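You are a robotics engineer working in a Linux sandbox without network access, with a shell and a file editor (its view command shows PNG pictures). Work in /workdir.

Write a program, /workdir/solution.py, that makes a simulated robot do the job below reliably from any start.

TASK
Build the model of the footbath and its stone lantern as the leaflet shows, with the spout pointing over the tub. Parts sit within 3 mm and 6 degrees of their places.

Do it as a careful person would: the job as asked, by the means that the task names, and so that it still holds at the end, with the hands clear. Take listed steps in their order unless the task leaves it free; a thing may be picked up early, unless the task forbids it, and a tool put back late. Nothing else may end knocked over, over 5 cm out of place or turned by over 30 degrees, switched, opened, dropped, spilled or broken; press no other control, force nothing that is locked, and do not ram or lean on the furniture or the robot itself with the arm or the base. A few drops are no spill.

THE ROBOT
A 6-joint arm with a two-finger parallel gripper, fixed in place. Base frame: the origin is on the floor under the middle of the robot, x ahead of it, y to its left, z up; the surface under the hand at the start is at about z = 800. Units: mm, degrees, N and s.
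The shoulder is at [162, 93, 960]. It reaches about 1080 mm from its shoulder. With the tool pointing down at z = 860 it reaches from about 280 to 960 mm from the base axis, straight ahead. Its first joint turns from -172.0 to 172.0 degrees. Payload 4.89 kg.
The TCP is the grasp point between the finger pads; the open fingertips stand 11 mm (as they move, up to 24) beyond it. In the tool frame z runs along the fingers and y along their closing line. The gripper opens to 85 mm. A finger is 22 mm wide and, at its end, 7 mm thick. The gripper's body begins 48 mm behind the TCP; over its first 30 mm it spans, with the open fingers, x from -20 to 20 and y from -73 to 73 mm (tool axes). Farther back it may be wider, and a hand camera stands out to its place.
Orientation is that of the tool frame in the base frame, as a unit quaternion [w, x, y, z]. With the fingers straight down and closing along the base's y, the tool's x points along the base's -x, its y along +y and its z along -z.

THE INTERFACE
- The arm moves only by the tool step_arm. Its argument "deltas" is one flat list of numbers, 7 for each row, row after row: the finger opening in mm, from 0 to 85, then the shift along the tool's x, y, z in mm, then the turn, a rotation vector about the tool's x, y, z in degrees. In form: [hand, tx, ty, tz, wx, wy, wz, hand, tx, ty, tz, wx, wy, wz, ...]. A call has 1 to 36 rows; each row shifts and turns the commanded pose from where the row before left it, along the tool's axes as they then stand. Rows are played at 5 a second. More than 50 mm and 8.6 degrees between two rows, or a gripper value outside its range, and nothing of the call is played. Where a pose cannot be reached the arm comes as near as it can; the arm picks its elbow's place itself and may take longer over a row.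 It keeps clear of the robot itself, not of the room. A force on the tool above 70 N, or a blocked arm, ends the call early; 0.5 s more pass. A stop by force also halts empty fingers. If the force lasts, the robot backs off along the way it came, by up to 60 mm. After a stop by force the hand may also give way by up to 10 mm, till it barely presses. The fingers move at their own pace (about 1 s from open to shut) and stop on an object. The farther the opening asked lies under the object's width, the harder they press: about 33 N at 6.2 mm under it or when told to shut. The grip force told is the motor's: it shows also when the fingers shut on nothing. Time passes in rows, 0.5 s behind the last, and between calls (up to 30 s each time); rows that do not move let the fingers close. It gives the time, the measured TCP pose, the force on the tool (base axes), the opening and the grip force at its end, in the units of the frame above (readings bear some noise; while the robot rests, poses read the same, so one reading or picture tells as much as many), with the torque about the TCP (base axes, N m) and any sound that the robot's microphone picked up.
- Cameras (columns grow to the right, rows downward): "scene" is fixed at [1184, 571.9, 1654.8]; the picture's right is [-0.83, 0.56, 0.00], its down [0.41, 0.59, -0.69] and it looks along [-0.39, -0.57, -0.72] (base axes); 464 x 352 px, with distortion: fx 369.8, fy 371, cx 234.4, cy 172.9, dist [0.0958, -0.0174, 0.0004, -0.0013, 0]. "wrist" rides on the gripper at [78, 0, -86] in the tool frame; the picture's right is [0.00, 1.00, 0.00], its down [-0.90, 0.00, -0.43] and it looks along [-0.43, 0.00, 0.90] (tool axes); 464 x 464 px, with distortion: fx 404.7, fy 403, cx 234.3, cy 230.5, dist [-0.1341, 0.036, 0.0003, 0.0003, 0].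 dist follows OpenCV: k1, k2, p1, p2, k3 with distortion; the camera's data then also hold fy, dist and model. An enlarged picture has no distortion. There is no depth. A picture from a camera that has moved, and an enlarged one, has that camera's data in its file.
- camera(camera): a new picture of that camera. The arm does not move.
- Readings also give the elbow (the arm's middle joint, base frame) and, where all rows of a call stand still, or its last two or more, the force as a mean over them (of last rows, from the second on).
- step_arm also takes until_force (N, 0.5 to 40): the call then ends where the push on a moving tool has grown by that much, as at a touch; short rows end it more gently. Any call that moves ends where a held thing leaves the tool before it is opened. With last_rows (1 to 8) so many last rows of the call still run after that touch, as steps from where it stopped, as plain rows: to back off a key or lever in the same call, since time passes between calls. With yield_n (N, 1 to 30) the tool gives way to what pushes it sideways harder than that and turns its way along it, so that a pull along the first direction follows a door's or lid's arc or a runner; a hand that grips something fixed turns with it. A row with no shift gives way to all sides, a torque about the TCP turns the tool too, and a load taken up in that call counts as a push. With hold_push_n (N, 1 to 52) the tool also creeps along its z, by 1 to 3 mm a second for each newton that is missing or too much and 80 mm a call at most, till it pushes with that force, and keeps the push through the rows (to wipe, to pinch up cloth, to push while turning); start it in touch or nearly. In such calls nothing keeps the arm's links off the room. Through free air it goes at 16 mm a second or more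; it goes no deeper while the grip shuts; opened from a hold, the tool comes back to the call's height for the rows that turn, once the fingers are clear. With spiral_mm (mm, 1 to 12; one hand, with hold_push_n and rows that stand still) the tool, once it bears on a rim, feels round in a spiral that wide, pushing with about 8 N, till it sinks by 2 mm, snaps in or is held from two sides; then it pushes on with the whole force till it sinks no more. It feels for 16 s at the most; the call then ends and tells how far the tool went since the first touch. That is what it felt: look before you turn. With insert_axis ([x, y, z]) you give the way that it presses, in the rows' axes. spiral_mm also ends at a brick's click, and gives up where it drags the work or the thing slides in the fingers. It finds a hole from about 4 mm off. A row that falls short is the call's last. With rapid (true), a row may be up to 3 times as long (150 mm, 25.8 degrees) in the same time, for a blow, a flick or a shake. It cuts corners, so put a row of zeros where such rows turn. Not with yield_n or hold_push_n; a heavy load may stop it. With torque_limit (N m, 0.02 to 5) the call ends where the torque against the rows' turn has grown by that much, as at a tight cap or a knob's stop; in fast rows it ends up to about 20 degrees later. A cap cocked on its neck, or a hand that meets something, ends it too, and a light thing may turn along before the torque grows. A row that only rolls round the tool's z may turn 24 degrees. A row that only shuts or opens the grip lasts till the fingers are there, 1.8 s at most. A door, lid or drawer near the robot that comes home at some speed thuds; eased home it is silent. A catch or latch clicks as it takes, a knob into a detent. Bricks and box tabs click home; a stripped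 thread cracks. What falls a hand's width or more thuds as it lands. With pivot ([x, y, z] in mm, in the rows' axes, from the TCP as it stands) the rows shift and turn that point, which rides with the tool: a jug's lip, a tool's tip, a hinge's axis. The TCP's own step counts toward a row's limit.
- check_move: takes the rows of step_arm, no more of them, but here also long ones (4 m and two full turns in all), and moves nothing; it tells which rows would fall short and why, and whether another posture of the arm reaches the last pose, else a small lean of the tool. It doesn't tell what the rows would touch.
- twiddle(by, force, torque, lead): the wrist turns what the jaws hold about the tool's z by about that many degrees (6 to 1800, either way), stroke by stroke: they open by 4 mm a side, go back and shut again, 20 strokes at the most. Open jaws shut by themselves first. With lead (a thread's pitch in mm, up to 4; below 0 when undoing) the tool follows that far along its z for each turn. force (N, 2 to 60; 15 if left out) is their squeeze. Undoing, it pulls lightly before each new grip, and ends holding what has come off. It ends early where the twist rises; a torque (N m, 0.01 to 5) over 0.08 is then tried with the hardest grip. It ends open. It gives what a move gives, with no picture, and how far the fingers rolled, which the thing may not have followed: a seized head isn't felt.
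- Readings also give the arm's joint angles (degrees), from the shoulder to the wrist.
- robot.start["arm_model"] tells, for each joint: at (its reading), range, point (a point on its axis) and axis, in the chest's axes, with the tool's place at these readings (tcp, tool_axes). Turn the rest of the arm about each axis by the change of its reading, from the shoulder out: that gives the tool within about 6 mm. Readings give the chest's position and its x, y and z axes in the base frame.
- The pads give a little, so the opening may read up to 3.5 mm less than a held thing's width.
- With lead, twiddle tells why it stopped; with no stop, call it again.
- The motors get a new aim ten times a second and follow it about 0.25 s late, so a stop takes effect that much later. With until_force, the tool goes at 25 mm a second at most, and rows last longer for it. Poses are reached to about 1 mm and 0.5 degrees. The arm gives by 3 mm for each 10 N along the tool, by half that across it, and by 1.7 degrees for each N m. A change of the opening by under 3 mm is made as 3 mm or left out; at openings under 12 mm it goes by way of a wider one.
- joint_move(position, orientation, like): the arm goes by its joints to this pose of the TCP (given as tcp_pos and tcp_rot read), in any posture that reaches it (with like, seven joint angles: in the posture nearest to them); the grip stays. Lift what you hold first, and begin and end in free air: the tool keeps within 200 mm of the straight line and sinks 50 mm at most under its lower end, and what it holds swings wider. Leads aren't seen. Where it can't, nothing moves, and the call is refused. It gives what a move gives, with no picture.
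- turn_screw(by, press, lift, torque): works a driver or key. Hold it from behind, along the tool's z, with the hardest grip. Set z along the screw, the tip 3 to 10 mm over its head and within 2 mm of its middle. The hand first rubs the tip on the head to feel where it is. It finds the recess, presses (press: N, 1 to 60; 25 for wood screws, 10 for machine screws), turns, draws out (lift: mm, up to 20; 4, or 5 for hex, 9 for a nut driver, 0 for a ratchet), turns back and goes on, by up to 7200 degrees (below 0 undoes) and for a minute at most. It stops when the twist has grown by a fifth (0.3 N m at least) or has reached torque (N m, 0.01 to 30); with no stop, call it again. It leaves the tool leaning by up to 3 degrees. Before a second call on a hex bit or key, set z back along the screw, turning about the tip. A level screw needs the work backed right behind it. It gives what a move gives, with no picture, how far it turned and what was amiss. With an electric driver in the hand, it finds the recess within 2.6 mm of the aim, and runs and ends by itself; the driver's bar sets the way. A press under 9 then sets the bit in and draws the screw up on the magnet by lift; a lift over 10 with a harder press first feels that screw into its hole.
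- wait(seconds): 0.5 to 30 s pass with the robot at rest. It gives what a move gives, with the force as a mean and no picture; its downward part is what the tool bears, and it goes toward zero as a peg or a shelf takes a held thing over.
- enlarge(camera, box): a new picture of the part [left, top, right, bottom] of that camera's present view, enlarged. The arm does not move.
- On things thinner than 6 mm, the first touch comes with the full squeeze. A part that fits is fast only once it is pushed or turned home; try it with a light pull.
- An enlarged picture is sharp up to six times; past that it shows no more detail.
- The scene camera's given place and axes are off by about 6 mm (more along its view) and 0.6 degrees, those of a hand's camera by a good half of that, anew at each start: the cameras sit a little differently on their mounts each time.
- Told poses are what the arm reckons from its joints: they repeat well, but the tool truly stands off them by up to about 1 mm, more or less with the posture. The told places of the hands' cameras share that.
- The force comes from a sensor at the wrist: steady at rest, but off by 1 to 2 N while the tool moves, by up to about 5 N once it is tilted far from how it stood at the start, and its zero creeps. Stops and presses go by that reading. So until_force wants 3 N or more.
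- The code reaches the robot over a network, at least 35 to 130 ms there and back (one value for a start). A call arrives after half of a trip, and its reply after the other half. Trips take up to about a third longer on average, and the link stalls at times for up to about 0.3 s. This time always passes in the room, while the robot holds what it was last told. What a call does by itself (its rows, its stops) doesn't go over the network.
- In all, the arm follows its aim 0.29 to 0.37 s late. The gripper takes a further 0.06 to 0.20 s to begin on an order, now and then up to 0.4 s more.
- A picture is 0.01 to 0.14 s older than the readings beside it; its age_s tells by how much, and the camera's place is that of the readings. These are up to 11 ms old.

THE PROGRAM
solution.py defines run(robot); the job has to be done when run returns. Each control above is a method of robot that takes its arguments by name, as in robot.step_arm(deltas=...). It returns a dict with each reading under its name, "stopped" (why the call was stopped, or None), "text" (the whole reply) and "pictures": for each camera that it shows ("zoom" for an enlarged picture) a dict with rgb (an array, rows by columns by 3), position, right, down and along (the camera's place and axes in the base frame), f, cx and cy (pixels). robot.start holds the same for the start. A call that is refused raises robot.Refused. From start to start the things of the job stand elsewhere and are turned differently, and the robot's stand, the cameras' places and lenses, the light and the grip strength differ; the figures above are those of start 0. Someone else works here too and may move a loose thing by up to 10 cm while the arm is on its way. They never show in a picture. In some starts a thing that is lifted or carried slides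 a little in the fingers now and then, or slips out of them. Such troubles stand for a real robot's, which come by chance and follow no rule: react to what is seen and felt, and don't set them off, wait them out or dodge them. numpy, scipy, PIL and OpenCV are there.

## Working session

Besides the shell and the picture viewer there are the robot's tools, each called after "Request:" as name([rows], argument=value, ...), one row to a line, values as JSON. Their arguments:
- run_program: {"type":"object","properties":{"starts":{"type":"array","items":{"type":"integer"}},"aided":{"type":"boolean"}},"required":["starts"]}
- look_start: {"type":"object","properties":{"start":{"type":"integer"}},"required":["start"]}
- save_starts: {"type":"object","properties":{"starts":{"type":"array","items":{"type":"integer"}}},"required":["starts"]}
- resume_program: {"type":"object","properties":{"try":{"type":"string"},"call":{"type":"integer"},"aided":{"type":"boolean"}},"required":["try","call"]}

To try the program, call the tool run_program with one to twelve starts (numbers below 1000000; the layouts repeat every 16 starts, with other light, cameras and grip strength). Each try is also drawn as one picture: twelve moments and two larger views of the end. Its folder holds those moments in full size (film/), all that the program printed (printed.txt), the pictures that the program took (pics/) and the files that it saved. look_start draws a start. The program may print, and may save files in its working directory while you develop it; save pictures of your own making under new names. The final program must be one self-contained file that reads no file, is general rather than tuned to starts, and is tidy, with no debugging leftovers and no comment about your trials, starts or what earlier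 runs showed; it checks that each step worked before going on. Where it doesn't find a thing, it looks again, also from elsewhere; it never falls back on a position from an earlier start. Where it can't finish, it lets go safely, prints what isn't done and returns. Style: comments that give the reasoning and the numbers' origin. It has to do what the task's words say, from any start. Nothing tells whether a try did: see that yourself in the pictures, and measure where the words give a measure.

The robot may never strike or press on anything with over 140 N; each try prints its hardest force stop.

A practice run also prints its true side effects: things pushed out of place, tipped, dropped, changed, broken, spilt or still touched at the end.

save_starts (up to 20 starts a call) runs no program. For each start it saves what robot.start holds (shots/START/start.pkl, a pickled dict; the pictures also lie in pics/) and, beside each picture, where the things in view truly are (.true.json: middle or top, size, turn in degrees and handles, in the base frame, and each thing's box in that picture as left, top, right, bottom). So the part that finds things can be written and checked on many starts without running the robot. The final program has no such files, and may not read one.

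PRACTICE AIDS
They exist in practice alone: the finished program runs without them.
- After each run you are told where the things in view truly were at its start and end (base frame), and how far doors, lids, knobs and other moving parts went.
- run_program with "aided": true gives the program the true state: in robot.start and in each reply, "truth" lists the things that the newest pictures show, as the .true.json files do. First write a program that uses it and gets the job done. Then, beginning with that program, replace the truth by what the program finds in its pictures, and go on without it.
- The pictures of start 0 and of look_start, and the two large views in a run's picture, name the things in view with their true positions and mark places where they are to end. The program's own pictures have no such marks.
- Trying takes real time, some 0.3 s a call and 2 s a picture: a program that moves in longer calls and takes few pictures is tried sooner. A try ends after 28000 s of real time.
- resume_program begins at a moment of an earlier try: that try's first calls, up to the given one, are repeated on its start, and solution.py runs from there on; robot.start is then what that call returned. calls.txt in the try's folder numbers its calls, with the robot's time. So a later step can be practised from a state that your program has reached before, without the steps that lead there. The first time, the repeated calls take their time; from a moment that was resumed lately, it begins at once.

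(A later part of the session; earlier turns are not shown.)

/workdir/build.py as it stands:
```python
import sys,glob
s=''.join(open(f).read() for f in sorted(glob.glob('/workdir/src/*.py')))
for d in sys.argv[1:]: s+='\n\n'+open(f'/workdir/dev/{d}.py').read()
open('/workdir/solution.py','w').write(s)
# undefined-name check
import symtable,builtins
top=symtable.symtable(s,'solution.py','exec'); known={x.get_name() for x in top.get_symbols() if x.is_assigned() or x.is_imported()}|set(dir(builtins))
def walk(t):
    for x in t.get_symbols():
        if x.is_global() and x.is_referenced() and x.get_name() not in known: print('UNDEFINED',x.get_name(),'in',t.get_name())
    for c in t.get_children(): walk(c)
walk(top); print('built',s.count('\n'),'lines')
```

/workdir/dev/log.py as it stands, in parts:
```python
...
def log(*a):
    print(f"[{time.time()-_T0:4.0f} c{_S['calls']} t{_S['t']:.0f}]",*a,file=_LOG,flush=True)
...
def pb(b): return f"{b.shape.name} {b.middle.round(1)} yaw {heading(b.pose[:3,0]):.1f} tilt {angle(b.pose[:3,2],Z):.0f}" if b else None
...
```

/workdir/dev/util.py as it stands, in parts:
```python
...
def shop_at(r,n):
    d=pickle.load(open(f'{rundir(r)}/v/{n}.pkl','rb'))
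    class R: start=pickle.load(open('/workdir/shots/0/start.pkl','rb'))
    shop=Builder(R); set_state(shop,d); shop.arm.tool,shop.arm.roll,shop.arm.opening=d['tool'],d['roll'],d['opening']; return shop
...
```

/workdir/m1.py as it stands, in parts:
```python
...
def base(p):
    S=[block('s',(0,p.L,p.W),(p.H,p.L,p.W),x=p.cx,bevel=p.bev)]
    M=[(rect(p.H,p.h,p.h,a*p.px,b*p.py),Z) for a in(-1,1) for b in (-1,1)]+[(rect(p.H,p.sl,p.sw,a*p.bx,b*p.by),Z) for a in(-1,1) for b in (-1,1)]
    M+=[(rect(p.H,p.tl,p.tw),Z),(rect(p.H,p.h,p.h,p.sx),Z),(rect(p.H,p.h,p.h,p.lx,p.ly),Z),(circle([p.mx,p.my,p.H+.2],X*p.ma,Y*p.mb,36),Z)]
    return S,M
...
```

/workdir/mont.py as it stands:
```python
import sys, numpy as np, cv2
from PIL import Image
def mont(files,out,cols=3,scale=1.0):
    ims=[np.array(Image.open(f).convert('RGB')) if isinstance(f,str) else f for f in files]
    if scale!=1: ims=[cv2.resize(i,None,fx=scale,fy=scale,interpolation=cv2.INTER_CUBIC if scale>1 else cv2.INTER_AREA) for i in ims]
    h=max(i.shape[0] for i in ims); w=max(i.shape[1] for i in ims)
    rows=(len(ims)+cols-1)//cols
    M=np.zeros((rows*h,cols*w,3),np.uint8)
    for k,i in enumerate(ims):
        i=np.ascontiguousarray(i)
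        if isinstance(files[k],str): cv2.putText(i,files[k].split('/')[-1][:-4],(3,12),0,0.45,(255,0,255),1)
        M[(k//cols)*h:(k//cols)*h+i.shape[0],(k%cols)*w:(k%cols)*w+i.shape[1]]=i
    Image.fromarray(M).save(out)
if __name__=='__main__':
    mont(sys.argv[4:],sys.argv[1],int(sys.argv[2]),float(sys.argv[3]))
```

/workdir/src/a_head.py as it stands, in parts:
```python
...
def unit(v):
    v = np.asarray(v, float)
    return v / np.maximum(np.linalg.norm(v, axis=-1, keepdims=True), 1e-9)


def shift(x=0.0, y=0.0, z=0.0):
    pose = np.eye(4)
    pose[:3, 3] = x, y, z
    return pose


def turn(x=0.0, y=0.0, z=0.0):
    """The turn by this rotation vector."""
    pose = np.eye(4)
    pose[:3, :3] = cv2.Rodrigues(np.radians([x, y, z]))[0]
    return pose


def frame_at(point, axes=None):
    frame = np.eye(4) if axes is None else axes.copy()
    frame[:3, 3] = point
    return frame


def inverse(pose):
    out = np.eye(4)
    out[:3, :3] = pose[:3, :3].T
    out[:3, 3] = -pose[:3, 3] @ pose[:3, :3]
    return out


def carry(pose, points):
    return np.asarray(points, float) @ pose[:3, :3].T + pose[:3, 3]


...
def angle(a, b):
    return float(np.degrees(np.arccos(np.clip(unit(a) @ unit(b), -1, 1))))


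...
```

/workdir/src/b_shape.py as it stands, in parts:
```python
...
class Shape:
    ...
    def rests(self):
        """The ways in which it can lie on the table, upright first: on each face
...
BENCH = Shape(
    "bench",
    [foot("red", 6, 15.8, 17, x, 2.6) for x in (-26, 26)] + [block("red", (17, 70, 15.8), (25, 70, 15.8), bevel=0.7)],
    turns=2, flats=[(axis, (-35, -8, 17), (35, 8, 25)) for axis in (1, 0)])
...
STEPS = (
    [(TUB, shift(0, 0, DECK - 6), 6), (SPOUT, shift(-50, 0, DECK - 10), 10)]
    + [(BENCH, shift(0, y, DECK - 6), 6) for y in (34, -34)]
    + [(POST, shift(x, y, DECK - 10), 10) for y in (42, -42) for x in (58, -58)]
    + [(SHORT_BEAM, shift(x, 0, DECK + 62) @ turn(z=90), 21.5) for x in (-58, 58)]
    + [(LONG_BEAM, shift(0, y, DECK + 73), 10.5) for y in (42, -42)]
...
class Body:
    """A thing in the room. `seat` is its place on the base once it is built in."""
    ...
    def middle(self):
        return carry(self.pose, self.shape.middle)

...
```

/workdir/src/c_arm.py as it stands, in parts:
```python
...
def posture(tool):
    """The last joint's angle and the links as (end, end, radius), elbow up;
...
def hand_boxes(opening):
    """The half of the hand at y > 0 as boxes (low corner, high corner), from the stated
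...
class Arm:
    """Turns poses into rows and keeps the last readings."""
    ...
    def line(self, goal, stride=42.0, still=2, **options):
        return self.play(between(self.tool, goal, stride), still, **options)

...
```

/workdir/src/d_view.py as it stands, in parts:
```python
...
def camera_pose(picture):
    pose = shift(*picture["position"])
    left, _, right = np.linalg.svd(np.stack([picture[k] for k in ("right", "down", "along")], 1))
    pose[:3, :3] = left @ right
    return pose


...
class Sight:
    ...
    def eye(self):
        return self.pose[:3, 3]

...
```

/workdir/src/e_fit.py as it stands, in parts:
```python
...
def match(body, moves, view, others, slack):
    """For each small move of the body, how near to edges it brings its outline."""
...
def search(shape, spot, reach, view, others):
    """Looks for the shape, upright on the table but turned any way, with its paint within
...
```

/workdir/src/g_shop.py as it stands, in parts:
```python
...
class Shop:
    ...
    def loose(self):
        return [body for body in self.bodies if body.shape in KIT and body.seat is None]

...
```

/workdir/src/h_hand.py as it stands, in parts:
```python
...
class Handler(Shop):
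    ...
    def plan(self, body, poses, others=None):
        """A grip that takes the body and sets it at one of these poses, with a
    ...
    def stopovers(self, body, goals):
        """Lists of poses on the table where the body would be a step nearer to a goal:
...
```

Request:
run_program(starts=[129,130,133,136,139,140,141,142], aided=true)

```text
start 129: the program ran to its end; ended at 853 s after 472 calls; force stops 0; side effects: none; picture: runs/033_start129/film.png
truly, at the start (base frame, mm): model tub middle [819.0, 0.0, 808.0], turned 40.0 degrees; model bench middle [783.0, 181.0, 813.0], turned -119.0 degrees; model bench middle [562.0, -424.0, 813.0], turned 63.0 degrees; model post middle [746.0, -428.0, 855.0], turned 84.0 degrees; model post middle [752.0, -378.0, 855.0], turned 84.0 degrees; model post middle [757.0, -328.0, 855.0], turned 84.0 degrees; model post middle [763.0, -278.0, 855.0], turned 84.0 degrees; bamboo spout middle [816.0, -174.0, 820.0], turned -159.0 degrees; short beam middle [680.0, 171.0, 805.0], turned 20.0 degrees; white gable middle [794.0, -408.0, 833.0], turned 84.0 degrees; short beam middle [877.0, 155.0, 805.0], turned 102.0 degrees; white gable middle [805.0, -308.0, 833.0], turned 84.0 degrees; long beam middle [883.0, 340.0, 805.0], turned 94.0 degrees; long beam middle [840.0, 399.0, 805.0], turned 91.0 degrees; long beam middle [713.0, 498.0, 805.0], turned 27.0 degrees; model roof middle [610.0, 332.0, 827.0], turned 92.0 degrees
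truly, at the end (base frame, mm): model tub middle [674.0, -12.0, 820.0], turned 90.0 degrees; model bench middle [761.0, 229.0, 808.0], turned 150.0 degrees; model bench middle [640.0, -12.0, 825.0], turned 89.0 degrees; model post middle [746.0, -428.0, 855.0], turned 84.0 degrees; model post middle [752.0, -378.0, 855.0], turned 84.0 degrees; model post middle [757.0, -328.0, 855.0], turned 84.0 degrees; model post middle [763.0, -278.0, 855.0], turned 84.0 degrees; bamboo spout middle [674.0, -53.0, 828.0], turned 90.0 degrees; short beam middle [680.0, 171.0, 805.0], turned 20.0 degrees; white gable middle [794.0, -408.0, 833.0], turned 84.0 degrees; short beam middle [877.0, 155.0, 805.0], turned 102.0 degrees; white gable middle [805.0, -308.0, 833.0], turned 84.0 degrees; long beam middle [883.0, 340.0, 805.0], turned 94.0 degrees; long beam middle [840.0, 399.0, 805.0], turned 91.0 degrees; long beam middle [713.0, 498.0, 805.0], turned 27.0 degrees; model roof middle [610.0, 332.0, 827.0], turned 92.0 degrees
Stopped, as it took too many attempts. Not set: bench, post, post, post, post, short beam, short beam, long beam, long beam, gable, gable, long beam, roof, steam vent, stone pillar, light box, stone hat
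2:c139 Trouble('it is no longer where it was') | 3:c197 park bench [761.  229.4 807.9] yaw -30.0 tilt 90 | 3:c211 park bench [801.1 129.5 807.9] yaw -60.0 tilt 90 | 3:c225 park bench [781.  189.5 807.9] yaw -90.0 tilt 90 | 3:c239 park bench [761.  229.4 807.9] yaw -30.0 tilt 90 | 3:c253 park bench [761.  229.4 807.9] yaw -30.0 tilt 90 | 3:c267 park bench [801.1 129.5 807.9] yaw -60.0 tilt 90 | 3:c281 park bench [781.  189.5 807.9] yaw -90.0 tilt 90 | 3:c295 park bench [781.  209.5 807.9] yaw -90

start 130: the program ran to its end; ended at 884 s after 483 calls; force stops 0; side effects: none; picture: runs/033_start130/film.png
truly, at the start (base frame, mm): model tub middle [821.0, -160.0, 808.0], turned 77.0 degrees; model bench middle [675.0, -213.0, 813.0], turned 28.0 degrees; model bench middle [772.0, -80.0, 813.0], turned -7.0 degrees; model post middle [670.0, -460.0, 855.0], turned 90.0 degrees; model post middle [670.0, -410.0, 855.0], turned 90.0 degrees; model post middle [670.0, -360.0, 855.0], turned 90.0 degrees; model post middle [670.0, -310.0, 855.0], turned 90.0 degrees; bamboo spout middle [726.0, -533.0, 820.0], turned 155.0 degrees; short beam middle [763.0, 425.0, 805.0], turned 141.0 degrees; white gable middle [715.0, -435.0, 833.0], turned 90.0 degrees; short beam middle [750.0, 192.0, 805.0], turned 91.0 degrees; white gable middle [715.0, -335.0, 833.0], turned 90.0 degrees; long beam middle [826.0, 221.0, 805.0], turned 95.0 degrees; long beam middle [818.0, 45.0, 805.0], turned 74.0 degrees; long beam middle [639.0, 415.0, 805.0], turned -82.0 degrees; model roof middle [635.0, 204.0, 827.0], turned 88.0 degrees
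truly, at the end (base frame, mm): model tub middle [625.0, -62.0, 820.0], turned 90.0 degrees; model bench middle [659.0, -62.0, 825.0], turned 90.0 degrees; model post middle [667.0, -120.0, 855.0], turned 90.0 degrees; model post middle [667.0, -4.0, 855.0], turned 90.0 degrees; model post middle [583.0, -120.0, 855.0], turned 90.0 degrees; bamboo spout middle [625.0, -102.0, 828.0], turned 90.0 degrees; short beam middle [625.0, -120.0, 885.0], turned 0.0 degrees; long beam middle [583.0, -62.0, 896.0], turned 90.0 degrees; model roof middle [626.0, -61.0, 920.0], turned 90.0 degrees; steam vent middle [626.0, -61.0, 956.0], turned 90.0 degrees; stone pillar middle [669.0, 50.0, 831.0], turned 179.0 degrees; stone light box middle [669.0, 50.0, 859.0], turned 89.0 degrees; stone hat middle [669.0, 51.0, 879.0], turned 91.0 degrees; model base middle [625.0, -40.0, 809.0], turned 90.0 degrees; leaflet middle [384.0, -42.0, 933.0], turned 91.0 degrees
The footbath and its lantern are built.
1:c74 slide -271.0 | 20:c471 slide 0.0

start 133: the program ran to its end; ended at 1794 s after 980 calls; force stops 0; side effects: fb vent on the floor; picture: runs/033_start133/film.png
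truly, at the start (base frame, mm): model tub middle [758.0, -20.0, 808.0], turned -136.0 degrees; model bench middle [708.0, -416.0, 813.0], turned 36.0 degrees; model bench middle [355.0, -422.0, 813.0], turned 59.0 degrees; model post middle [770.0, -191.0, 855.0], turned -135.0 degrees; model post middle [735.0, -226.0, 855.0], turned -135.0 degrees; model post middle [700.0, -261.0, 855.0], turned -135.0 degrees; model post middle [664.0, -297.0, 855.0], turned -135.0 degrees; bamboo spout middle [468.0, -347.0, 820.0], turned -104.0 degrees; short beam middle [244.0, -583.0, 805.0], turned -130.0 degrees; white gable middle [721.0, -177.0, 833.0], turned -135.0 degrees; short beam middle [386.0, -689.0, 805.0], turned 160.0 degrees; white gable middle [650.0, -247.0, 833.0], turned -135.0 degrees; long beam middle [198.0, -515.0, 805.0], turned 38.0 degrees; long beam middle [98.0, -690.0, 805.0], turned -132.0 degrees; long beam middle [165.0, -754.0, 805.0], turned -134.0 degrees; model roof middle [284.0, -884.0, 827.0], turned -24.0 degrees
truly, at the end (base frame, mm): model bench middle [496.0, -480.0, 825.0], turned 45.0 degrees; model bench middle [544.0, -528.0, 825.0], turned 45.0 degrees; model post middle [532.0, -434.0, 855.0], turned -135.0 degrees; model post middle [450.0, -515.0, 855.0], turned -135.0 degrees; model post middle [591.0, -492.0, 855.0], turned -135.0 degrees; bamboo spout middle [549.0, -476.0, 828.0], turned -135.0 degrees; short beam middle [561.0, -463.0, 885.0], turned -44.0 degrees; model roof middle [521.0, -503.0, 920.0], turned 45.0 degrees; steam vent middle [223.0, 151.0, 17.0], turned -89.0 degrees; stone pillar middle [751.0, -435.0, 823.0], turned -165.0 degrees; stone light box middle [555.0, -274.0, 813.0], turned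 -66.0 degrees; stone hat middle [812.0, -367.0, 813.0], turned -37.0 degrees; model base middle [505.0, -520.0, 809.0], turned -135.0 degrees; leaflet middle [641.0, -701.0, 933.0], turned -134.0 degrees
Stopped, as it was not found. Not set: steam vent, stone pillar, light box, stone hat
13:c385 park gable [ 587.3 -357.5  825.5] yaw 120.0 tilt 0 | 14:c461 Trouble('it is no longer where it was')

start 136: the program ran to its end; ended at 1131 s after 584 calls; force stops 0; side effects: none; picture: runs/033_start136/film.png
truly, at the start (base frame, mm): model tub middle [791.0, -269.0, 808.0], turned 97.0 degrees; model bench middle [796.0, -8.0, 813.0], turned 111.0 degrees; model bench middle [538.0, -291.0, 813.0], turned -9.0 degrees; model post middle [654.0, -502.0, 855.0], turned 89.0 degrees; model post middle [655.0, -452.0, 855.0], turned 89.0 degrees; model post middle [655.0, -402.0, 855.0], turned 89.0 degrees; model post middle [656.0, -352.0, 855.0], turned 89.0 degrees; bamboo spout middle [501.0, -492.0, 820.0], turned -29.0 degrees; short beam middle [727.0, -52.0, 805.0], turned -96.0 degrees; white gable middle [699.0, -477.0, 833.0], turned 89.0 degrees; short beam middle [609.0, 118.0, 805.0], turned -175.0 degrees; white gable middle [701.0, -377.0, 833.0], turned 89.0 degrees; long beam middle [758.0, 147.0, 805.0], turned 85.0 degrees; long beam middle [784.0, 326.0, 805.0], turned -58.0 degrees; long beam middle [680.0, 381.0, 805.0], turned -92.0 degrees; model roof middle [500.0, 323.0, 827.0], turned -43.0 degrees
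truly, at the end (base frame, mm): model tub middle [626.0, -112.0, 820.0], turned 90.0 degrees; model bench middle [660.0, -112.0, 825.0], turned 90.0 degrees; model post middle [667.0, -170.0, 855.0], turned -90.0 degrees; model post middle [668.0, -54.0, 855.0], turned 90.0 degrees; model post middle [583.0, -170.0, 855.0], turned 90.0 degrees; bamboo spout middle [626.0, -152.0, 828.0], turned 90.0 degrees; short beam middle [625.0, -170.0, 885.0], turned -180.0 degrees; long beam middle [584.0, -112.0, 896.0], turned 90.0 degrees; model roof middle [626.0, -112.0, 920.0], turned -90.0 degrees; steam vent middle [627.0, -112.0, 956.0], turned 90.0 degrees; stone pillar middle [670.0, 0.0, 831.0], turned 90.0 degrees; stone light box middle [670.0, -1.0, 859.0], turned 90.0 degrees; stone hat middle [670.0, 0.0, 879.0], turned -90.0 degrees; model base middle [625.0, -90.0, 809.0], turned 90.0 degrees; leaflet middle [379.0, -79.0, 933.0], turned 90.0 degrees
The footbath and its lantern are built.
7:c188 Dropped('it left the fingers') | 7:c207 park post [ 545.6 -310.9  807. ] yaw -30.0 tilt 90 | 13:c370 park gable [765.9 -51.2 806. ] yaw 0.0 tilt 90 | 13:c384 park gable [626.1  69.  825.5] yaw 0.0 tilt 0 | 14:c416 park long beam [746.    8.8 880. ] yaw 180.0 tilt 90 | 16:c484 slide 361.0 | 20:c571 slide 0.0

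start 139: the program ran to its end; ended at 1418 s after 719 calls; force stops 0; side effects: none; picture: runs/033_start139/film.png
truly, at the start (base frame, mm): model tub middle [699.0, -285.0, 808.0], turned 113.0 degrees; model bench middle [858.0, -180.0, 813.0], turned -15.0 degrees; model bench middle [850.0, -33.0, 813.0], turned -90.0 degrees; model post middle [795.0, -465.0, 855.0], turned 92.0 degrees; model post middle [793.0, -415.0, 855.0], turned 92.0 degrees; model post middle [791.0, -365.0, 855.0], turned 92.0 degrees; model post middle [789.0, -315.0, 855.0], turned 92.0 degrees; bamboo spout middle [695.0, -202.0, 820.0], turned 50.0 degrees; short beam middle [924.0, 55.0, 805.0], turned 112.0 degrees; white gable middle [839.0, -438.0, 833.0], turned 92.0 degrees; short beam middle [859.0, 229.0, 805.0], turned -120.0 degrees; white gable middle [835.0, -338.0, 833.0], turned 92.0 degrees; long beam middle [689.0, 384.0, 805.0], turned 20.0 degrees; long beam middle [863.0, 461.0, 805.0], turned -102.0 degrees; long beam middle [792.0, 347.0, 805.0], turned 91.0 degrees; model roof middle [692.0, 223.0, 827.0], turned -97.0 degrees
truly, at the end (base frame, mm): model tub middle [725.0, -62.0, 820.0], turned 90.0 degrees; model bench middle [759.0, -62.0, 825.0], turned -90.0 degrees; model bench middle [691.0, -62.0, 825.0], turned -90.0 degrees; model post middle [767.0, -120.0, 855.0], turned 90.0 degrees; model post middle [767.0, -4.0, 855.0], turned 90.0 degrees; model post middle [683.0, -4.0, 855.0], turned 0.0 degrees; bamboo spout middle [725.0, -102.0, 828.0], turned 90.0 degrees; short beam middle [725.0, -5.0, 885.0], turned -180.0 degrees; white gable middle [725.0, -5.0, 906.0], turned 180.0 degrees; long beam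 middle [683.0, -62.0, 896.0], turned 90.0 degrees; model roof middle [726.0, -63.0, 920.0], turned -90.0 degrees; steam vent middle [726.0, -64.0, 956.0], turned 90.0 degrees; stone pillar middle [769.0, 50.0, 831.0], turned 89.0 degrees; stone light box middle [768.0, 50.0, 859.0], turned -180.0 degrees; stone hat middle [768.0, 50.0, 879.0], turned 91.0 degrees; model base middle [725.0, -40.0, 809.0], turned 90.0 degrees
The footbath and its lantern are built.
1:c101 park spout [ 628.6 -265.1  807. ] yaw 0.0 tilt 90 | 1:c115 park spout [ 668.5 -205.   820. ] yaw 180.0 tilt 0 | 14:c423 Trouble('it is no longer where it was') | 17:c535 slide 242.0 | 18:c594 park light box [848.   -4.6 812. ] yaw 150.0 tilt 90 | 20:c707 slide 0.0

start 140: the program ran to its end; ended at 1445 s after 786 calls; force stops 0; side effects: fb pillar on the floor; picture: runs/033_start140/film.png
truly, at the start (base frame, mm): model tub middle [793.0, -236.0, 808.0], turned 56.0 degrees; model bench middle [871.0, -191.0, 813.0], turned -93.0 degrees; model bench middle [853.0, -71.0, 813.0], turned 19.0 degrees; model post middle [730.0, -479.0, 855.0], turned 87.0 degrees; model post middle [733.0, -429.0, 855.0], turned 87.0 degrees; model post middle [735.0, -379.0, 855.0], turned 87.0 degrees; model post middle [738.0, -329.0, 855.0], turned 87.0 degrees; bamboo spout middle [760.0, -597.0, 820.0], turned -28.0 degrees; short beam middle [844.0, 15.0, 805.0], turned -8.0 degrees; white gable middle [776.0, -457.0, 833.0], turned 87.0 degrees; short beam middle [671.0, 157.0, 805.0], turned 25.0 degrees; white gable middle [782.0, -357.0, 833.0], turned 87.0 degrees; long beam middle [853.0, 296.0, 805.0], turned -86.0 degrees; long beam middle [700.0, 287.0, 805.0],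 turned 83.0 degrees; long beam middle [789.0, 318.0, 805.0], turned 84.0 degrees; model roof middle [552.0, 334.0, 827.0], turned 116.0 degrees
truly, at the end (base frame, mm): model bench middle [704.0, -63.0, 826.0], turned -90.0 degrees; model bench middle [640.0, -62.0, 825.0], turned 90.0 degrees; model post middle [716.0, -121.0, 855.0], turned 90.0 degrees; model post middle [716.0, -5.0, 855.0], turned 90.0 degrees; model post middle [632.0, -121.0, 855.0], turned 180.0 degrees; bamboo spout middle [674.0, -103.0, 828.0], turned 90.0 degrees; short beam middle [674.0, -121.0, 885.0], turned 0.0 degrees; white gable middle [674.0, -121.0, 906.0], turned 180.0 degrees; model roof middle [675.0, -63.0, 920.0], turned 90.0 degrees; steam vent middle [675.0, -63.0, 956.0], turned -90.0 degrees; stone pillar middle [1138.0, 274.0, 8.0], turned -138.0 degrees; stone light box middle [620.0, -248.0, 813.0], turned 136.0 degrees; stone hat middle [514.0, -406.0, 813.0], turned 129.0 degrees; model base middle [674.0, -41.0, 809.0], turned 90.0 degrees; leaflet middle [438.0, -32.0, 933.0], turned 93.0 degrees
Stopped, as it was not found. Not set: stone pillar, light box, stone hat
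8:c238 Trouble('it was moved as the hand came')

start 141: the program ran to its end; ended at 2199 s after 1155 calls; force stops 0; side effects: fb hat on the floor; picture: runs/033_start141/film.png
truly, at the start (base frame, mm): model tub middle [909.0, 115.0, 808.0], turned 86.0 degrees; model bench middle [897.0, -185.0, 813.0], turned -2.0 degrees; model bench middle [620.0, -41.0, 813.0], turned 106.0 degrees; model post middle [744.0, -435.0, 855.0], turned 92.0 degrees; model post middle [742.0, -385.0, 855.0], turned 92.0 degrees; model post middle [740.0, -335.0, 855.0], turned 92.0 degrees; model post middle [738.0, -285.0, 855.0], turned 92.0 degrees; bamboo spout middle [723.0, -524.0, 820.0], turned 120.0 degrees; short beam middle [816.0, 148.0, 805.0], turned 87.0 degrees; white gable middle [788.0, -408.0, 833.0], turned 92.0 degrees; short beam middle [870.0, -40.0, 805.0], turned -88.0 degrees; white gable middle [784.0, -308.0, 833.0], turned 92.0 degrees; long beam middle [772.0, 379.0, 805.0], turned 90.0 degrees; long beam middle [881.0, 360.0, 805.0], turned 55.0 degrees; long beam middle [805.0, 335.0, 805.0], turned 90.0 degrees; model roof middle [625.0, 343.0, 827.0], turned 100.0 degrees
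truly, at the end (base frame, mm): model post middle [767.0, -119.0, 855.0], turned 0.0 degrees; model post middle [767.0, -3.0, 855.0], turned 180.0 degrees; model post middle [683.0, -4.0, 855.0], turned 90.0 degrees; model roof middle [725.0, -62.0, 920.0], turned 90.0 degrees; steam vent middle [724.0, -62.0, 956.0], turned -90.0 degrees; stone pillar middle [769.0, 50.0, 831.0], turned 91.0 degrees; stone light box middle [769.0, 50.0, 859.0], turned 3.0 degrees; stone hat middle [1610.0, 1652.0, 10.0], turned -164.0 degrees; model base middle [725.0, -39.0, 809.0], turned 90.0 degrees; leaflet middle [486.0, -68.0, 933.0], turned 91.0 degrees
Stopped, as it was not found. Not set: stone hat
2:c111 Trouble('it is no longer where it was') | 3:c162 slide -271.0 | 3:c180 park bench [661.4 118.8 807.9] yaw 180.0 tilt 90 | 3:c192 Bumped('the fingers met something on their way down') | 3:c222 Bumped('the fingers met something on their way down') | 3:c252 Bumped('the fingers met something on their way down') | 3:c282 Bumped('the fingers met something on their way down') | 3:c314 park bench [701.4 118.8 807.9] yaw 180.0 tilt 90 | 3:c328 park bench [721.4 118.8 812.5] yaw 0.0 tilt 0 | 7:c428

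start 142: the program ran to its end; ended at 782 s after 416 calls; force stops 0; side effects: none; picture: runs/033_start142/film.png
truly, at the start (base frame, mm): model tub middle [779.0, -80.0, 808.0], turned 51.0 degrees; model bench middle [772.0, -214.0, 813.0], turned 121.0 degrees; model bench middle [599.0, -257.0, 813.0], turned 40.0 degrees; model post middle [732.0, -447.0, 855.0], turned 95.0 degrees; model post middle [727.0, -397.0, 855.0], turned 95.0 degrees; model post middle [722.0, -347.0, 855.0], turned 95.0 degrees; model post middle [718.0, -297.0, 855.0], turned 95.0 degrees; bamboo spout middle [669.0, -230.0, 820.0], turned 103.0 degrees; short beam middle [686.0, 153.0, 805.0], turned -88.0 degrees; white gable middle [774.0, -418.0, 833.0], turned 95.0 degrees; short beam middle [786.0, 127.0, 805.0], turned 89.0 degrees; white gable middle [765.0, -318.0, 833.0], turned 95.0 degrees; long beam middle [795.0, 324.0, 805.0], turned -98.0 degrees; long beam middle [738.0, 341.0, 805.0], turned 91.0 degrees; long beam middle [691.0, 365.0, 805.0], turned 88.0 degrees; model roof middle [562.0, 356.0, 827.0], turned -119.0 degrees
truly, at the end (base frame, mm): model tub middle [626.0, -62.0, 820.0], turned 90.0 degrees; model bench middle [660.0, -62.0, 825.0], turned 90.0 degrees; model bench middle [591.0, -62.0, 825.0], turned 90.0 degrees; model post middle [667.0, -120.0, 855.0], turned 90.0 degrees; model post middle [667.0, -4.0, 855.0], turned 90.0 degrees; model post middle [584.0, -120.0, 855.0], turned 90.0 degrees; model post middle [584.0, -4.0, 855.0], turned 90.0 degrees; bamboo spout middle [626.0, -102.0, 828.0], turned 90.0 degrees; short beam middle [626.0, -120.0, 885.0], turned -180.0 degrees; white gable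 middle [774.0, -418.0, 833.0], turned 95.0 degrees; short beam middle [626.0, -4.0, 885.0], turned 0.0 degrees; white gable middle [765.0, -318.0, 833.0], turned 95.0 degrees; long beam middle [795.0, 324.0, 805.0], turned -98.0 degrees; long beam middle [620.0, -81.0, 860.0], turned 70.0 degrees; long beam middle [691.0, 365.0, 805.0], turned 88.0 degrees; model roof middle [562.0, 356.0, 827.0], turned -119.0 degrees
Stopped, as the hand cannot get at the long beam. Not set: long beam, long beam, gable, gable, long beam, roof, steam vent, stone pillar, light box, stone hat
10:c346 shove True long beam [618.9 -74.2 861.7] yaw 73.4 tilt 30 | 10:c415 shove False long beam [619.9 -80.3 860. ] yaw -110.4 tilt 15
```

```bash
cd /workdir; for s in 129 130 133 136 139 140 141 142; do echo -n "$s: "; grep DEVDROP runs/033_start$s/log.txt | sed 's/^\[ *[0-9]* //; s/ t[0-9]*\] DEVDROP//; s/\.[0-9]*//g; s/  */ /g' | tr '\n' ';'; echo; done; awk '/c197 /{f=1} /c230 /{f=0} f' runs/033_start129/log.txt | grep "plan\|EVENT" | cut -c7-170; awk '/c186 /{f=1} /c224 /{f=0} f' runs/033_start141/log.txt | grep "plan\|EVENT\|step_arm\|track.*bench" | cut -c7-190 | head -9
```

```text
129: c159 bench [129 -70 130];
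130: c273 long beam [ 284 -198 102 ];c402 stone pillar [ 42 -29 250];
133: c86 tub [-110 -74 130];c272 short beam [ 250 -140 129 ];c348 gable [-107 -43 168];c400 gable [-57 0 169];c446 long beam [ 430 -168 129];c526 steam vent [-31 -16 218];
136: c294 long beam [198 -96 151 ];c350 gable [-278 -61 142];c449 roof [276 79 209];
139: c81 spout [-99 18 129 ];c184 post [ 20 28 168];c280 short beam [ 83 -161 134];c373 gable [-191 -83 169];c443 long beam [ 76 -25 184];c481 roof [284 33 143];c575 light box [ 33 -88 170];c627 stone hat [111 -46 249];
140: c162 post [-168 -1 130];c258 short beam [-20 -98 141];c441 stone pillar [-200 -204 211];
141: c57 tub [ 177 -183 130];c131 bench [-62 109 105];c415 post [-137 -35 130 ];c480 short beam [-58 0 171];c610 roof [437 282 350];c685 stone pillar [117 -43 137];c727 light box [ 60 -24 251];c791 stone hat [ 36 -24 252];
142: c101 bench [ 0 33 129];c266 long beam [ 37 27 165];
c197 t348] EVENT park bench [761.  229.4 807.9] yaw -30.0 tilt 90
c204 t360] plan bench [761.4 229.3 807.9] yaw -29.8 tilt 90 w 70.0 at [ 0.   11.54 21.  ] lean [0, 0] cost 2.22 rolls [-53, -31] 0.1s
c206 t364] plan bench [761.5 229.4 807.9] yaw -29.8 tilt 90 w 70.0 at [ 0.   11.54 21.  ] lean [0, 0] cost 2.22 rolls [-53, -31] 0.1s
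c211 t374] EVENT park bench [801.1 129.5 807.9] yaw -60.0 tilt 90
c218 t386] plan bench [800.9 129.2 807.9] yaw -59.9 tilt 90 w 70.0 at [ 0.   11.54 21.  ] lean [0, 0] cost 2.22 rolls [-31, 4] 0.2s
c225 t400] EVENT park bench [781.  189.5 807.9] yaw -90.0 tilt 90
c232 t412] plan bench [780.6 189.8 807.9] yaw -90.4 tilt 90 w 70.0 at [ 0.   11.54 21.  ] lean [0, 0] cost 2.22 rolls [5, -53] 0.3s
c234 t417] plan bench [780.7 189.8 807.9] yaw -90.4 tilt 90 w 70.0 at [ 0.   11.54 21.  ] lean [0, 0] cost 2.22 rolls [5, -53] 0.2s
c239 t427] EVENT park bench [761.  229.4 807.9] yaw -30.0 tilt 90
c246 t438] plan bench [760.6 229.2 807.9] yaw -30.1 tilt 90 w 70.0 at [ 0.   11.54 21.  ] lean [0, 0] cost 2.22 rolls [-53, -53] 0.2s
c248 t443] plan bench [760.8 229.  807.9] yaw -30.1 tilt 90 w 70.0 at [ 0.   11.54 21.  ] lean [0, 0] cost 2.22 rolls [-53, -53] 0.2s
c253 t454] EVENT park bench [761.  229.4 807.9] yaw -30.0 tilt 90
c260 t464] plan bench [760.6 229.6 807.9] yaw -30.0 tilt 90 w 70.0 at [ 0.   11.54 21.  ] lean [0, 0] cost 2.22 rolls [-53, -31] 0.2s
c262 t468] plan bench [760.6 229.6 807.8] yaw -30.1 tilt 90 w 70.0 at [ 0.   11.54 21.  ] lean [0, 0] cost 2.22 rolls [-53, -31] 0.2s
c267 t477] EVENT park bench [801.1 129.5 807.9] yaw -60.0 tilt 90
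c274 t489] plan bench [801.5 129.6 807.9] yaw -59.9 tilt 90 w 70.0 at [ 0.   11.54 21.  ] lean [0, 0] cost 2.22 rolls [-31, 4] 0.1s
c276 t493] plan bench [801.5 129.5 807.8] yaw -59.9 tilt 90 w 70.0 at [ 0.   11.54 21.  ] lean [0, 0] cost 2.22 rolls [-31, 4] 0.1s
c281 t503] EVENT park bench [781.  189.5 807.9] yaw -90.0 tilt 90
c288 t515] plan bench [781.5 189.1 807.9] yaw -90.1 tilt 90 w 70.0 at [ 0.   11.54 21.  ] lean [0, 0] cost 2.22 rolls [5, 6] 0.1s
c290 t520] plan bench [781.4 189.3 807.9] yaw -90.2 tilt 90 w 70.0 at [ 0.   11.54 21.  ] lean [0, 0] cost 2.22 rolls [5, 6] 0.1s
c295 t529] EVENT park bench [781.  209.5 807.9] yaw -90.0 tilt 90
c302 t539] plan bench [781.4 210.  807.9] yaw -89.7 tilt 90 w 70.0 at [ 0.   11.54 21.  ] lean [0, 0] cost 2.22 rolls [6, -53] 0.2s
c304 t544] plan bench [781.4 210.1 807.9] yaw -89.8 tilt 90 w 70.0 at [ 0.   11.54 21.  ] lean [0, 0] cost 2.22 rolls [6, -53] 0.3s
c309 t553] EVENT park bench [761.  229.4 807.9] yaw -30.0 tilt 90
c316 t565] plan bench [761.  229.4 807.9] yaw -29.8 tilt 90 w 70.0 at [ 0.   11.54 21.  ] lean [0, 0] cost 2.22 rolls [-53, -31] 0.1s
c318 t569] plan bench [761.  229.5 807.8] yaw -29.9 tilt 90 w 70.0 at [ 0.   11.54 21.  ] lean [0, 0] cost 2.22 rolls [-53, -31] 0.2s
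c323 t579] EVENT park bench [801.1 129.5 807.9] yaw -60.0 tilt 90
c330 t591] plan bench [800.6 129.1 807.9] yaw -59.9 tilt 90 w 70.0 at [ 0.   11.54 21.  ] lean [0, 0] cost 2.22 rolls [-31, 4] 0.1s
c332 t595] plan bench [800.6 129.1 807.9] yaw -60.0 tilt 90 w 70.0 at [ 0.   11.54 21.  ] lean [0, 0] cost 2.22 rolls [-31, 4] 0.1s
c337 t604] EVENT park bench [781.  189.5 807.9] yaw -90.0 tilt 90
c344 t616] plan bench [780.7 189.7 807.9] yaw -90.0 tilt 90 w 70.0 at [ 0.   11.54 21.  ] lean [0, 0] cost 2.22 rolls [4, -53] 0.3s
c346 t622] plan bench [780.8 189.7 807.9] yaw -90.0 tilt 90 w 70.0 at [ 0.   11.54 21.  ] lean [0, 0] cost 2.22 rolls [4, -53] 0.5s
c351 t632] EVENT park bench [761.  229.4 807.9] yaw -30.0 tilt 90
c358 t644] plan bench [761.1 229.4 807.9] yaw -29.7 tilt 90 w 70.0 at [ 0.   11.54 21.  ] lean [0, 0] cost 2.22 rolls [-53, -31] 0.3s
c360 t648] plan bench [760.9 229.4 807.8] yaw -29.8 tilt 90 w 70.0 at [ 0.   11.54 21.  ] lean [0, 0] cost 2.22 rolls [-53, -31] 0.4s
c365 t658] EVENT park bench [801.1 129.5 807.9] yaw -60.0 tilt 90
c372 t670] plan bench [801.5 129.5 807.9] yaw -60.1 tilt 90 w 70.0 at [ 0.   11.54 21.  ] lean [0, 0] cost 2.22 rolls [-31, 4] 0.1s
c374 t674] plan bench [801.5 129.4 807.9] yaw -60.1 tilt 90 w 70.0 at [ 0.   11.54 21.  ] lean [0, 0] cost 2.22 rolls [-31, 4] 0.1s
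c379 t684] EVENT park bench [781.  189.5 807.9] yaw -90.0 tilt 90
c386 t696] plan bench [781.2 188.9 807.9] yaw -90.2 tilt 90 w 70.0 at [ 0.   11.54 21.  ] lean [0, 0] cost 2.22 rolls [5, 6] 0.1s
c388 t700] plan bench [781.1 188.7 807.9] yaw -90.2 tilt 90 w 70.0 at [ 0.   11.54 21.  ] lean [0, 0] cost 2.22 rolls [5, 6] 0.1s
c393 t710] EVENT park bench [781.  209.5 807.9] yaw -90.0 tilt 90
c400 t720] plan bench [780.5 209.6 807.9] yaw -90.0 tilt 90 w 70.0 at [ 0.   11.54 21.  ] lean [0, 0] cost 2.22 rolls [6, -53] 0.2s
c402 t725] plan bench [780.7 209.6 807.9] yaw -90.0 tilt 90 w 70.0 at [ 0.   11.54 21.  ] lean [0, 0] cost 2.22 rolls [6, -53] 0.2s
c407 t735] EVENT park bench [761.  229.4 807.9] yaw -30.0 tilt 90
c414 t747] plan bench [761.2 229.3 807.9] yaw -29.7 tilt 90 w 70.0 at [ 0.   11.54 21.  ] lean [0, 0] cost 2.22 rolls [-53, -31] 0.2s
c416 t751] plan bench [761.2 229.3 807.8] yaw -29.6 tilt 90 w 70.0 at [ 0.   11.54 21.  ] lean [0, 0] cost 2.22 rolls [-53, -31] 0.2s
c421 t760] EVENT park bench [801.1 129.5 807.9] yaw -60.0 tilt 90
c428 t772] plan bench [800.8 129.7 807.9] yaw -60.0 tilt 90 w 70.0 at [ 0.   11.54 21.  ] lean [0, 0] cost 2.22 rolls [-31, 4] 0.2s
c430 t776] plan bench [800.7 129.8 807.9] yaw -60.1 tilt 90 w 70.0 at [ 0.   11.54 21.  ] lean [0, 0] cost 2.22 rolls [-31, 4] 0.1s
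c435 t786] EVENT park bench [781.  189.5 807.9] yaw -90.0 tilt 90
c442 t797] plan bench [781.5 188.8 807.9] yaw -89.7 tilt 90 w 70.0 at [ 0.   11.54 21.  ] lean [0, 0] cost 2.22 rolls [4, 6] 0.3s
c444 t802] plan bench [781.3 188.9 807.8] yaw -89.8 tilt 90 w 70.0 at [ 0.   11.54 21.  ] lean [0, 0] cost 2.22 rolls [4, 6] 0.3s
c449 t812] EVENT park bench [781.  209.5 807.9] yaw -90.0 tilt 90
c456 t822] plan bench [780.9 208.9 807.9] yaw -89.8 tilt 90 w 70.0 at [ 0.   11.54 21.  ] lean [0, 0] cost 2.22 rolls [6, -53] 0.4s
c458 t826] plan bench [781.3 209.  807.9] yaw -89.7 tilt 90 w 70.0 at [ 0.   11.54 21.  ] lean [0, 0] cost 2.22 rolls [6, -53] 0.7s
c463 t837] EVENT park bench [761.  229.4 807.9] yaw -30.0 tilt 90
```

```bash
cd /workdir && export OMP_NUM_THREADS=1 OPENBLAS_NUM_THREADS=1; cat > seg.py <<'EOF'
# seg.py run from to [pattern] [width] [count]
import re,sys
a=sys.argv+[None]*3; pat=a[4] or '.'; n=0
for l in open(f'/workdir/runs/{a[1]}/log.txt'):
    m=re.match(r'\[ *\d+ c(\d+) t\d+\](.*)',l)
    if m and int(a[2])<=int(m[1])<=int(a[3]) and re.search(pat,m[2]) and n<int(a[6] or 25): n+=1; print(m[1],re.sub(' +',' ',m[2])[:int(a[5] or 150)])
EOF
python3 seg.py 033_start141 184 224 'plan|EVENT|step_arm|track.*tilt 90' 170 10; cat > t25.py <<'EOF'
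exec(open('dev/util.py').read())
shop=shop_at('033_start129','c204'); b=[x for x in shop.loose() if x.shape is BENCH][0]
goals=[shop.base.pose@STEPS[3][1]@l for l in b.shape.likes]; print(pb(b), shop.plan(b,goals))
for poses in shop.stopovers(b,goals): print(len(poses),pb(Body(BENCH,poses[0])),bool(shop.plan(b,poses)))
stands=[shift(*b.middle[:2])@turn(z=y)@BENCH.rests[0] for y in range(0,360,30)]
r=shop.plan(b,stands); print(r and (r[0].width,[round(angle((p@r[0].pose)[:3,2],-Z)) for p in (b.pose,r[1])],[posture(p@r[0].pose)[0] for p in (b.pose,r[1])]))
EOF
python3 t25.py
```

```text
184  step_arm 14 {'until_force': 3} -> stopped in row 9: touch tcp [661.5 122.8 821.9] F [-0.5 -0.4 1. ] op 69.8 
187  track v78 0.97 bench [661.6 118.6 807.8] yaw 179.9 tilt 90 moved [ 0.12 -0.2 -0.05] TRUE off [ 0.4 -0.6 0.2] tilt 90 (mine 90)
187  plan bench [661.6 118.6 807.8] yaw 179.9 tilt 90 w 70.0 at [ 0. 12.48 25.77] lean [52, 38] cost 2.46 rolls [-63, 106] 0.3s
189  track v79 0.97 bench [661.5 118. 807.8] yaw 179.9 tilt 90 moved [-0.02 -0.63 -0.07] TRUE off [0.5 0. 0.2] tilt 90 (mine 90)
189  plan bench [661.5 118. 807.8] yaw 179.9 tilt 90 w 70.0 at [ 0. 12.48 25.77] lean [52, 38] cost 2.46 rolls [-63, 106] 0.3s
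191  step_arm 8 {'until_force': 5} -> stopped in row 3: touch tcp [661.2 162.1 844.3] F [ 0. -1.4 0.3] op 78.8 
192  EVENT Bumped('the fingers met something on their way down')
193  step_arm 6 {'until_force': 15} -> - tcp [661.8 171.3 880.7] F [-0.15 -0.06 -0.29] op 78.8 
210  track v91 0.94 bench [661.4 118.6 807.7] yaw -180.0 tilt 90 moved [-0.16 0.58 -0.03] TRUE off [ 0.6 -0.6 0.3] tilt 90 (mine 90)
217  plan bench [661.4 118.6 807.7] yaw -180.0 tilt 90 w 70.0 at [ 0. 12.48 25.77] lean [52, 38] cost 2.46 rolls [-63, -154] 0.1s
bench [761.4 229.3 807.9] yaw -29.8 tilt 90 None
2 bench [781.1 169.5 812.5] yaw 90.0 tilt 0 False
5 bench [801.2  49.5 812.5] yaw 60.0 tilt 0 False
2 bench [721.  269.4 812.5] yaw 90.0 tilt 0 False
2 bench [801.1 129.5 807.9] yaw -90.0 tilt 90 True
1 bench [741.  249.4 807.9] yaw 150.0 tilt 90 True
4 bench [781.1 149.5 830.6] yaw 120.0 tilt 68 False
10 bench [801.2  29.5 830.6] yaw 30.0 tilt 68 False
1 bench [721.  249.4 830.6] yaw 90.0 tilt 68 False
2 bench [781.1 149.5 830.3] yaw 120.0 tilt 63 False
9 bench [801.2  29.5 830.3] yaw 60.0 tilt 63 False
1 bench [721.  249.4 830.3] yaw -90.0 tilt 63 False
4 bench [781.1 149.5 835. ] yaw 120.0 tilt 90 False
9 bench [801.2  29.5 835. ] yaw 60.0 tilt 90 False
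3 bench [721.  249.4 835. ] yaw 60.0 tilt 90 False
(np.float64(70.0), [30, 60], [np.float64(-58.1265960978202), np.float64(-99.86856718933939)])
```

```bash
cd /workdir && cat > dev/peek.py <<'EOF'
def run(robot):
    st=robot.wait(seconds=0.5); p=robot.camera(camera='scene')['pictures']['scene']
    q=carry(inverse(camera_pose(p)),st['tcp_pos']); u,v=q[:2]/q[2]*p['f']+(p['cx'],p['cy']); ims=[]
    for h in (110,40):
        x,y=int(np.clip(u-h,0,464-2*h)),int(np.clip(v-h-8,0,352-2*h))
        ims.append(cv2.resize(robot.enlarge(camera='scene',box=[x,y,x+2*h,y+2*h])['pictures']['zoom']['rgb'],(520,520)))
    cv2.imwrite('peek.png',np.hstack(ims)[...,::-1]); print(st['joint angles'],st['elbow'])
EOF
python3 build.py peek; python3 seg.py 033_start141 215 330 'touch|Bumped|plan' 150 14
```

```text
built 2147 lines
217  plan bench [661.4 118.6 807.7] yaw -180.0 tilt 90 w 70.0 at [ 0. 12.48 25.77] lean [52, 38] cost 2.46 rolls [-63, -154] 0.1s
219  plan bench [661.4 117.8 807.7] yaw -180.0 tilt 90 w 70.0 at [ 0. 12.48 25.77] lean [52, 38] cost 2.46 rolls [-63, -154] 0.1s
221  step_arm 8 {'until_force': 5} -> stopped in row 3: touch tcp [661.5 160.7 843.9] F [-0.5 -0.4 0.3] op 78.5 
222  EVENT Bumped('the fingers met something on their way down')
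247  plan bench [661.4 118.9 807.7] yaw -180.0 tilt 90 w 70.0 at [ 0. 13.7 27.36] lean [52, 38] cost 2.69 rolls [-63, -154] 0.4s
249  plan bench [661.4 117.9 807.7] yaw 180.0 tilt 90 w 70.0 at [ 0. 13.7 27.36] lean [52, 38] cost 2.69 rolls [-63, -154] 0.1s
251  step_arm 7 {'until_force': 5} -> stopped in row 3: touch tcp [661.4 162.7 844.1] F [ 0.2 -1.4 1.9] op 78.5 
252  EVENT Bumped('the fingers met something on their way down')
277  plan bench [661.5 118.4 807.6] yaw -180.0 tilt 90 w 70.0 at [ 0. 13.7 27.36] lean [52, 38] cost 2.69 rolls [-63, -154] 0.1s
279  plan bench [661.4 118. 807.6] yaw -180.0 tilt 90 w 70.0 at [ 0. 13.7 27.36] lean [52, 38] cost 2.69 rolls [-63, -154] 0.1s
281  step_arm 7 {'until_force': 5} -> stopped in row 2: touch tcp [661.2 163.3 844.5] F [-0.3 -0.9 1.5] op 78.5 
282  EVENT Bumped('the fingers met something on their way down')
307  plan bench [661.2 118.5 807.6] yaw -180.0 tilt 90 w 70.0 at [ 0. 11.54 21. ] lean [0, 0] cost 2.22 rolls [-91, -91] 0.2s
309  plan bench [661.3 118.2 807.5] yaw 180.0 tilt 90 w 70.0 at [ 0. 11.54 21. ] lean [0, 0] cost 2.22 rolls [-91, -91] 0.2s
```

Request:
resume_program(try="033_start141", call=191, aided=true)

```text
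start 141: the program ran to its end; ended at 379 s after 4 calls; force stops 0; side effects: fb roof is still touched; picture: runs/034_start141/film.png
truly, at the start (base frame, mm): model tub middle [909.0, 115.0, 808.0], turned 86.0 degrees; model bench middle [897.0, -185.0, 813.0], turned -2.0 degrees; model bench middle [620.0, -41.0, 813.0], turned 106.0 degrees; model post middle [744.0, -435.0, 855.0], turned 92.0 degrees; model post middle [742.0, -385.0, 855.0], turned 92.0 degrees; model post middle [740.0, -335.0, 855.0], turned 92.0 degrees; model post middle [738.0, -285.0, 855.0], turned 92.0 degrees; bamboo spout middle [723.0, -524.0, 820.0], turned 120.0 degrees; short beam middle [816.0, 148.0, 805.0], turned 87.0 degrees; white gable middle [788.0, -408.0, 833.0], turned 92.0 degrees; short beam middle [870.0, -40.0, 805.0], turned -88.0 degrees; white gable middle [784.0, -308.0, 833.0], turned 92.0 degrees; long beam middle [772.0, 379.0, 805.0], turned 90.0 degrees; long beam middle [881.0, 360.0, 805.0], turned 55.0 degrees; long beam middle [805.0, 335.0, 805.0], turned 90.0 degrees; model roof middle [625.0, 343.0, 827.0], turned 100.0 degrees
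truly, at the end (base frame, mm): model tub middle [725.0, -62.0, 820.0], turned 90.0 degrees; model bench middle [691.0, -62.0, 825.0], turned -90.0 degrees; model bench middle [662.0, 118.0, 808.0], turned 0.0 degrees; model post middle [744.0, -435.0, 855.0], turned 92.0 degrees; model post middle [742.0, -385.0, 855.0], turned 92.0 degrees; model post middle [740.0, -335.0, 855.0], turned 92.0 degrees; model post middle [738.0, -285.0, 855.0], turned 92.0 degrees; bamboo spout middle [725.0, -102.0, 828.0], turned 90.0 degrees; short beam middle [816.0, 148.0, 805.0], turned 87.0 degrees; white gable middle [788.0, -408.0, 833.0], turned 92.0 degrees; short beam middle [870.0, -40.0, 805.0], turned -88.0 degrees; white gable middle [784.0, -308.0, 833.0], turned 92.0 degrees; long beam middle [772.0, 379.0, 805.0], turned 90.0 degrees; long beam middle [881.0, 360.0, 805.0], turned 55.0 degrees; long beam middle [805.0, 335.0, 805.0], turned 90.0 degrees; model roof middle [626.0, 340.0, 827.0], turned 100.0 degrees
[19.5, 42.3, 0.0, 86.1, 104.8, 138.5, -59.7] [326.9, 102.1, 1275.0]
```

View /workdir/runs/034_start141/peek.png

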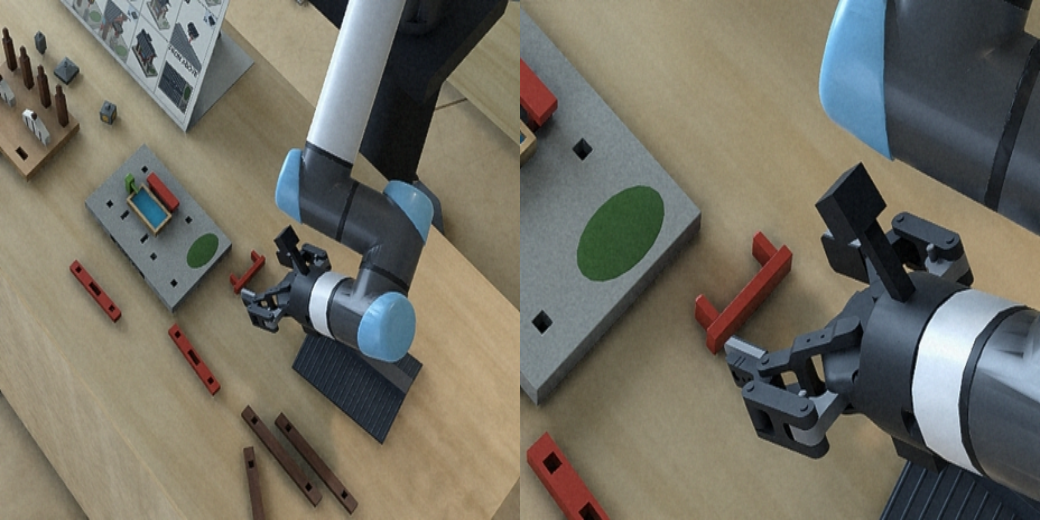

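```bash
cd /workdir && cat > dev/prof.py <<'EOF'
def run(robot):
    robot.start=dict(robot.wait(seconds=0.5)); arm=Arm(robot); p=robot.camera(camera='scene')['pictures']['scene']; eye=np.array(p['position'])
    arm.line(shift(z=150)@arm.tool); ims=[]
    at=np.array([850,130,1150.]); y=unit(eye-at); z=unit(np.cross(y,np.cross(-Z,y)))
    for spin in (0,90):
        ts=[]
        for s in (0,180):
            t=np.eye(4); t[:3,:3]=np.stack([np.cross(y,z),y,z],1); ts.append(frame_at(at,t)@shift(z=90)@turn(z=spin+s))
        t=min(ts,key=lambda t:abs(posture(t)[0]-arm.roll)); arm.asked=30; arm.line(t,still=4)
        q=carry(inverse(camera_pose(p)),at); u,v=q[:2]/q[2]*p['f']+(p['cx'],p['cy']); h=70
        x0,y0=int(np.clip(u-h,0,464-2*h)),int(np.clip(v-h,0,352-2*h)); P=robot.enlarge(camera='scene',box=[x0,y0,x0+2*h,y0+2*h])['pictures']['zoom']
        im=cv2.resize((255*(P['rgb']/255.)**.6).astype(np.uint8),None,fx=1.4,fy=1.4)
        for lo,hi in hand_boxes(30):
            for sg in (1,-1):
                c=np.array([[a,b*sg*(spin>0),d] for a in ((lo[0],hi[0]) if not spin else (0,)) for b in (lo[1],hi[1]) for d in (lo[2],hi[2])])
                q=carry(inverse(camera_pose(P))@arm.tool,c); px=(q[:,:2]/q[:,2:]*P['f']+(P['cx'],P['cy']))*1.4
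                cv2.polylines(im,[cv2.convexHull(px.round().astype(np.int32))],True,(0,255,0))
        ims.append(im)
    cv2.imwrite('peek.png',np.hstack(ims)[...,::-1])
EOF
python3 build.py prof
```

```text
built 2159 lines
```

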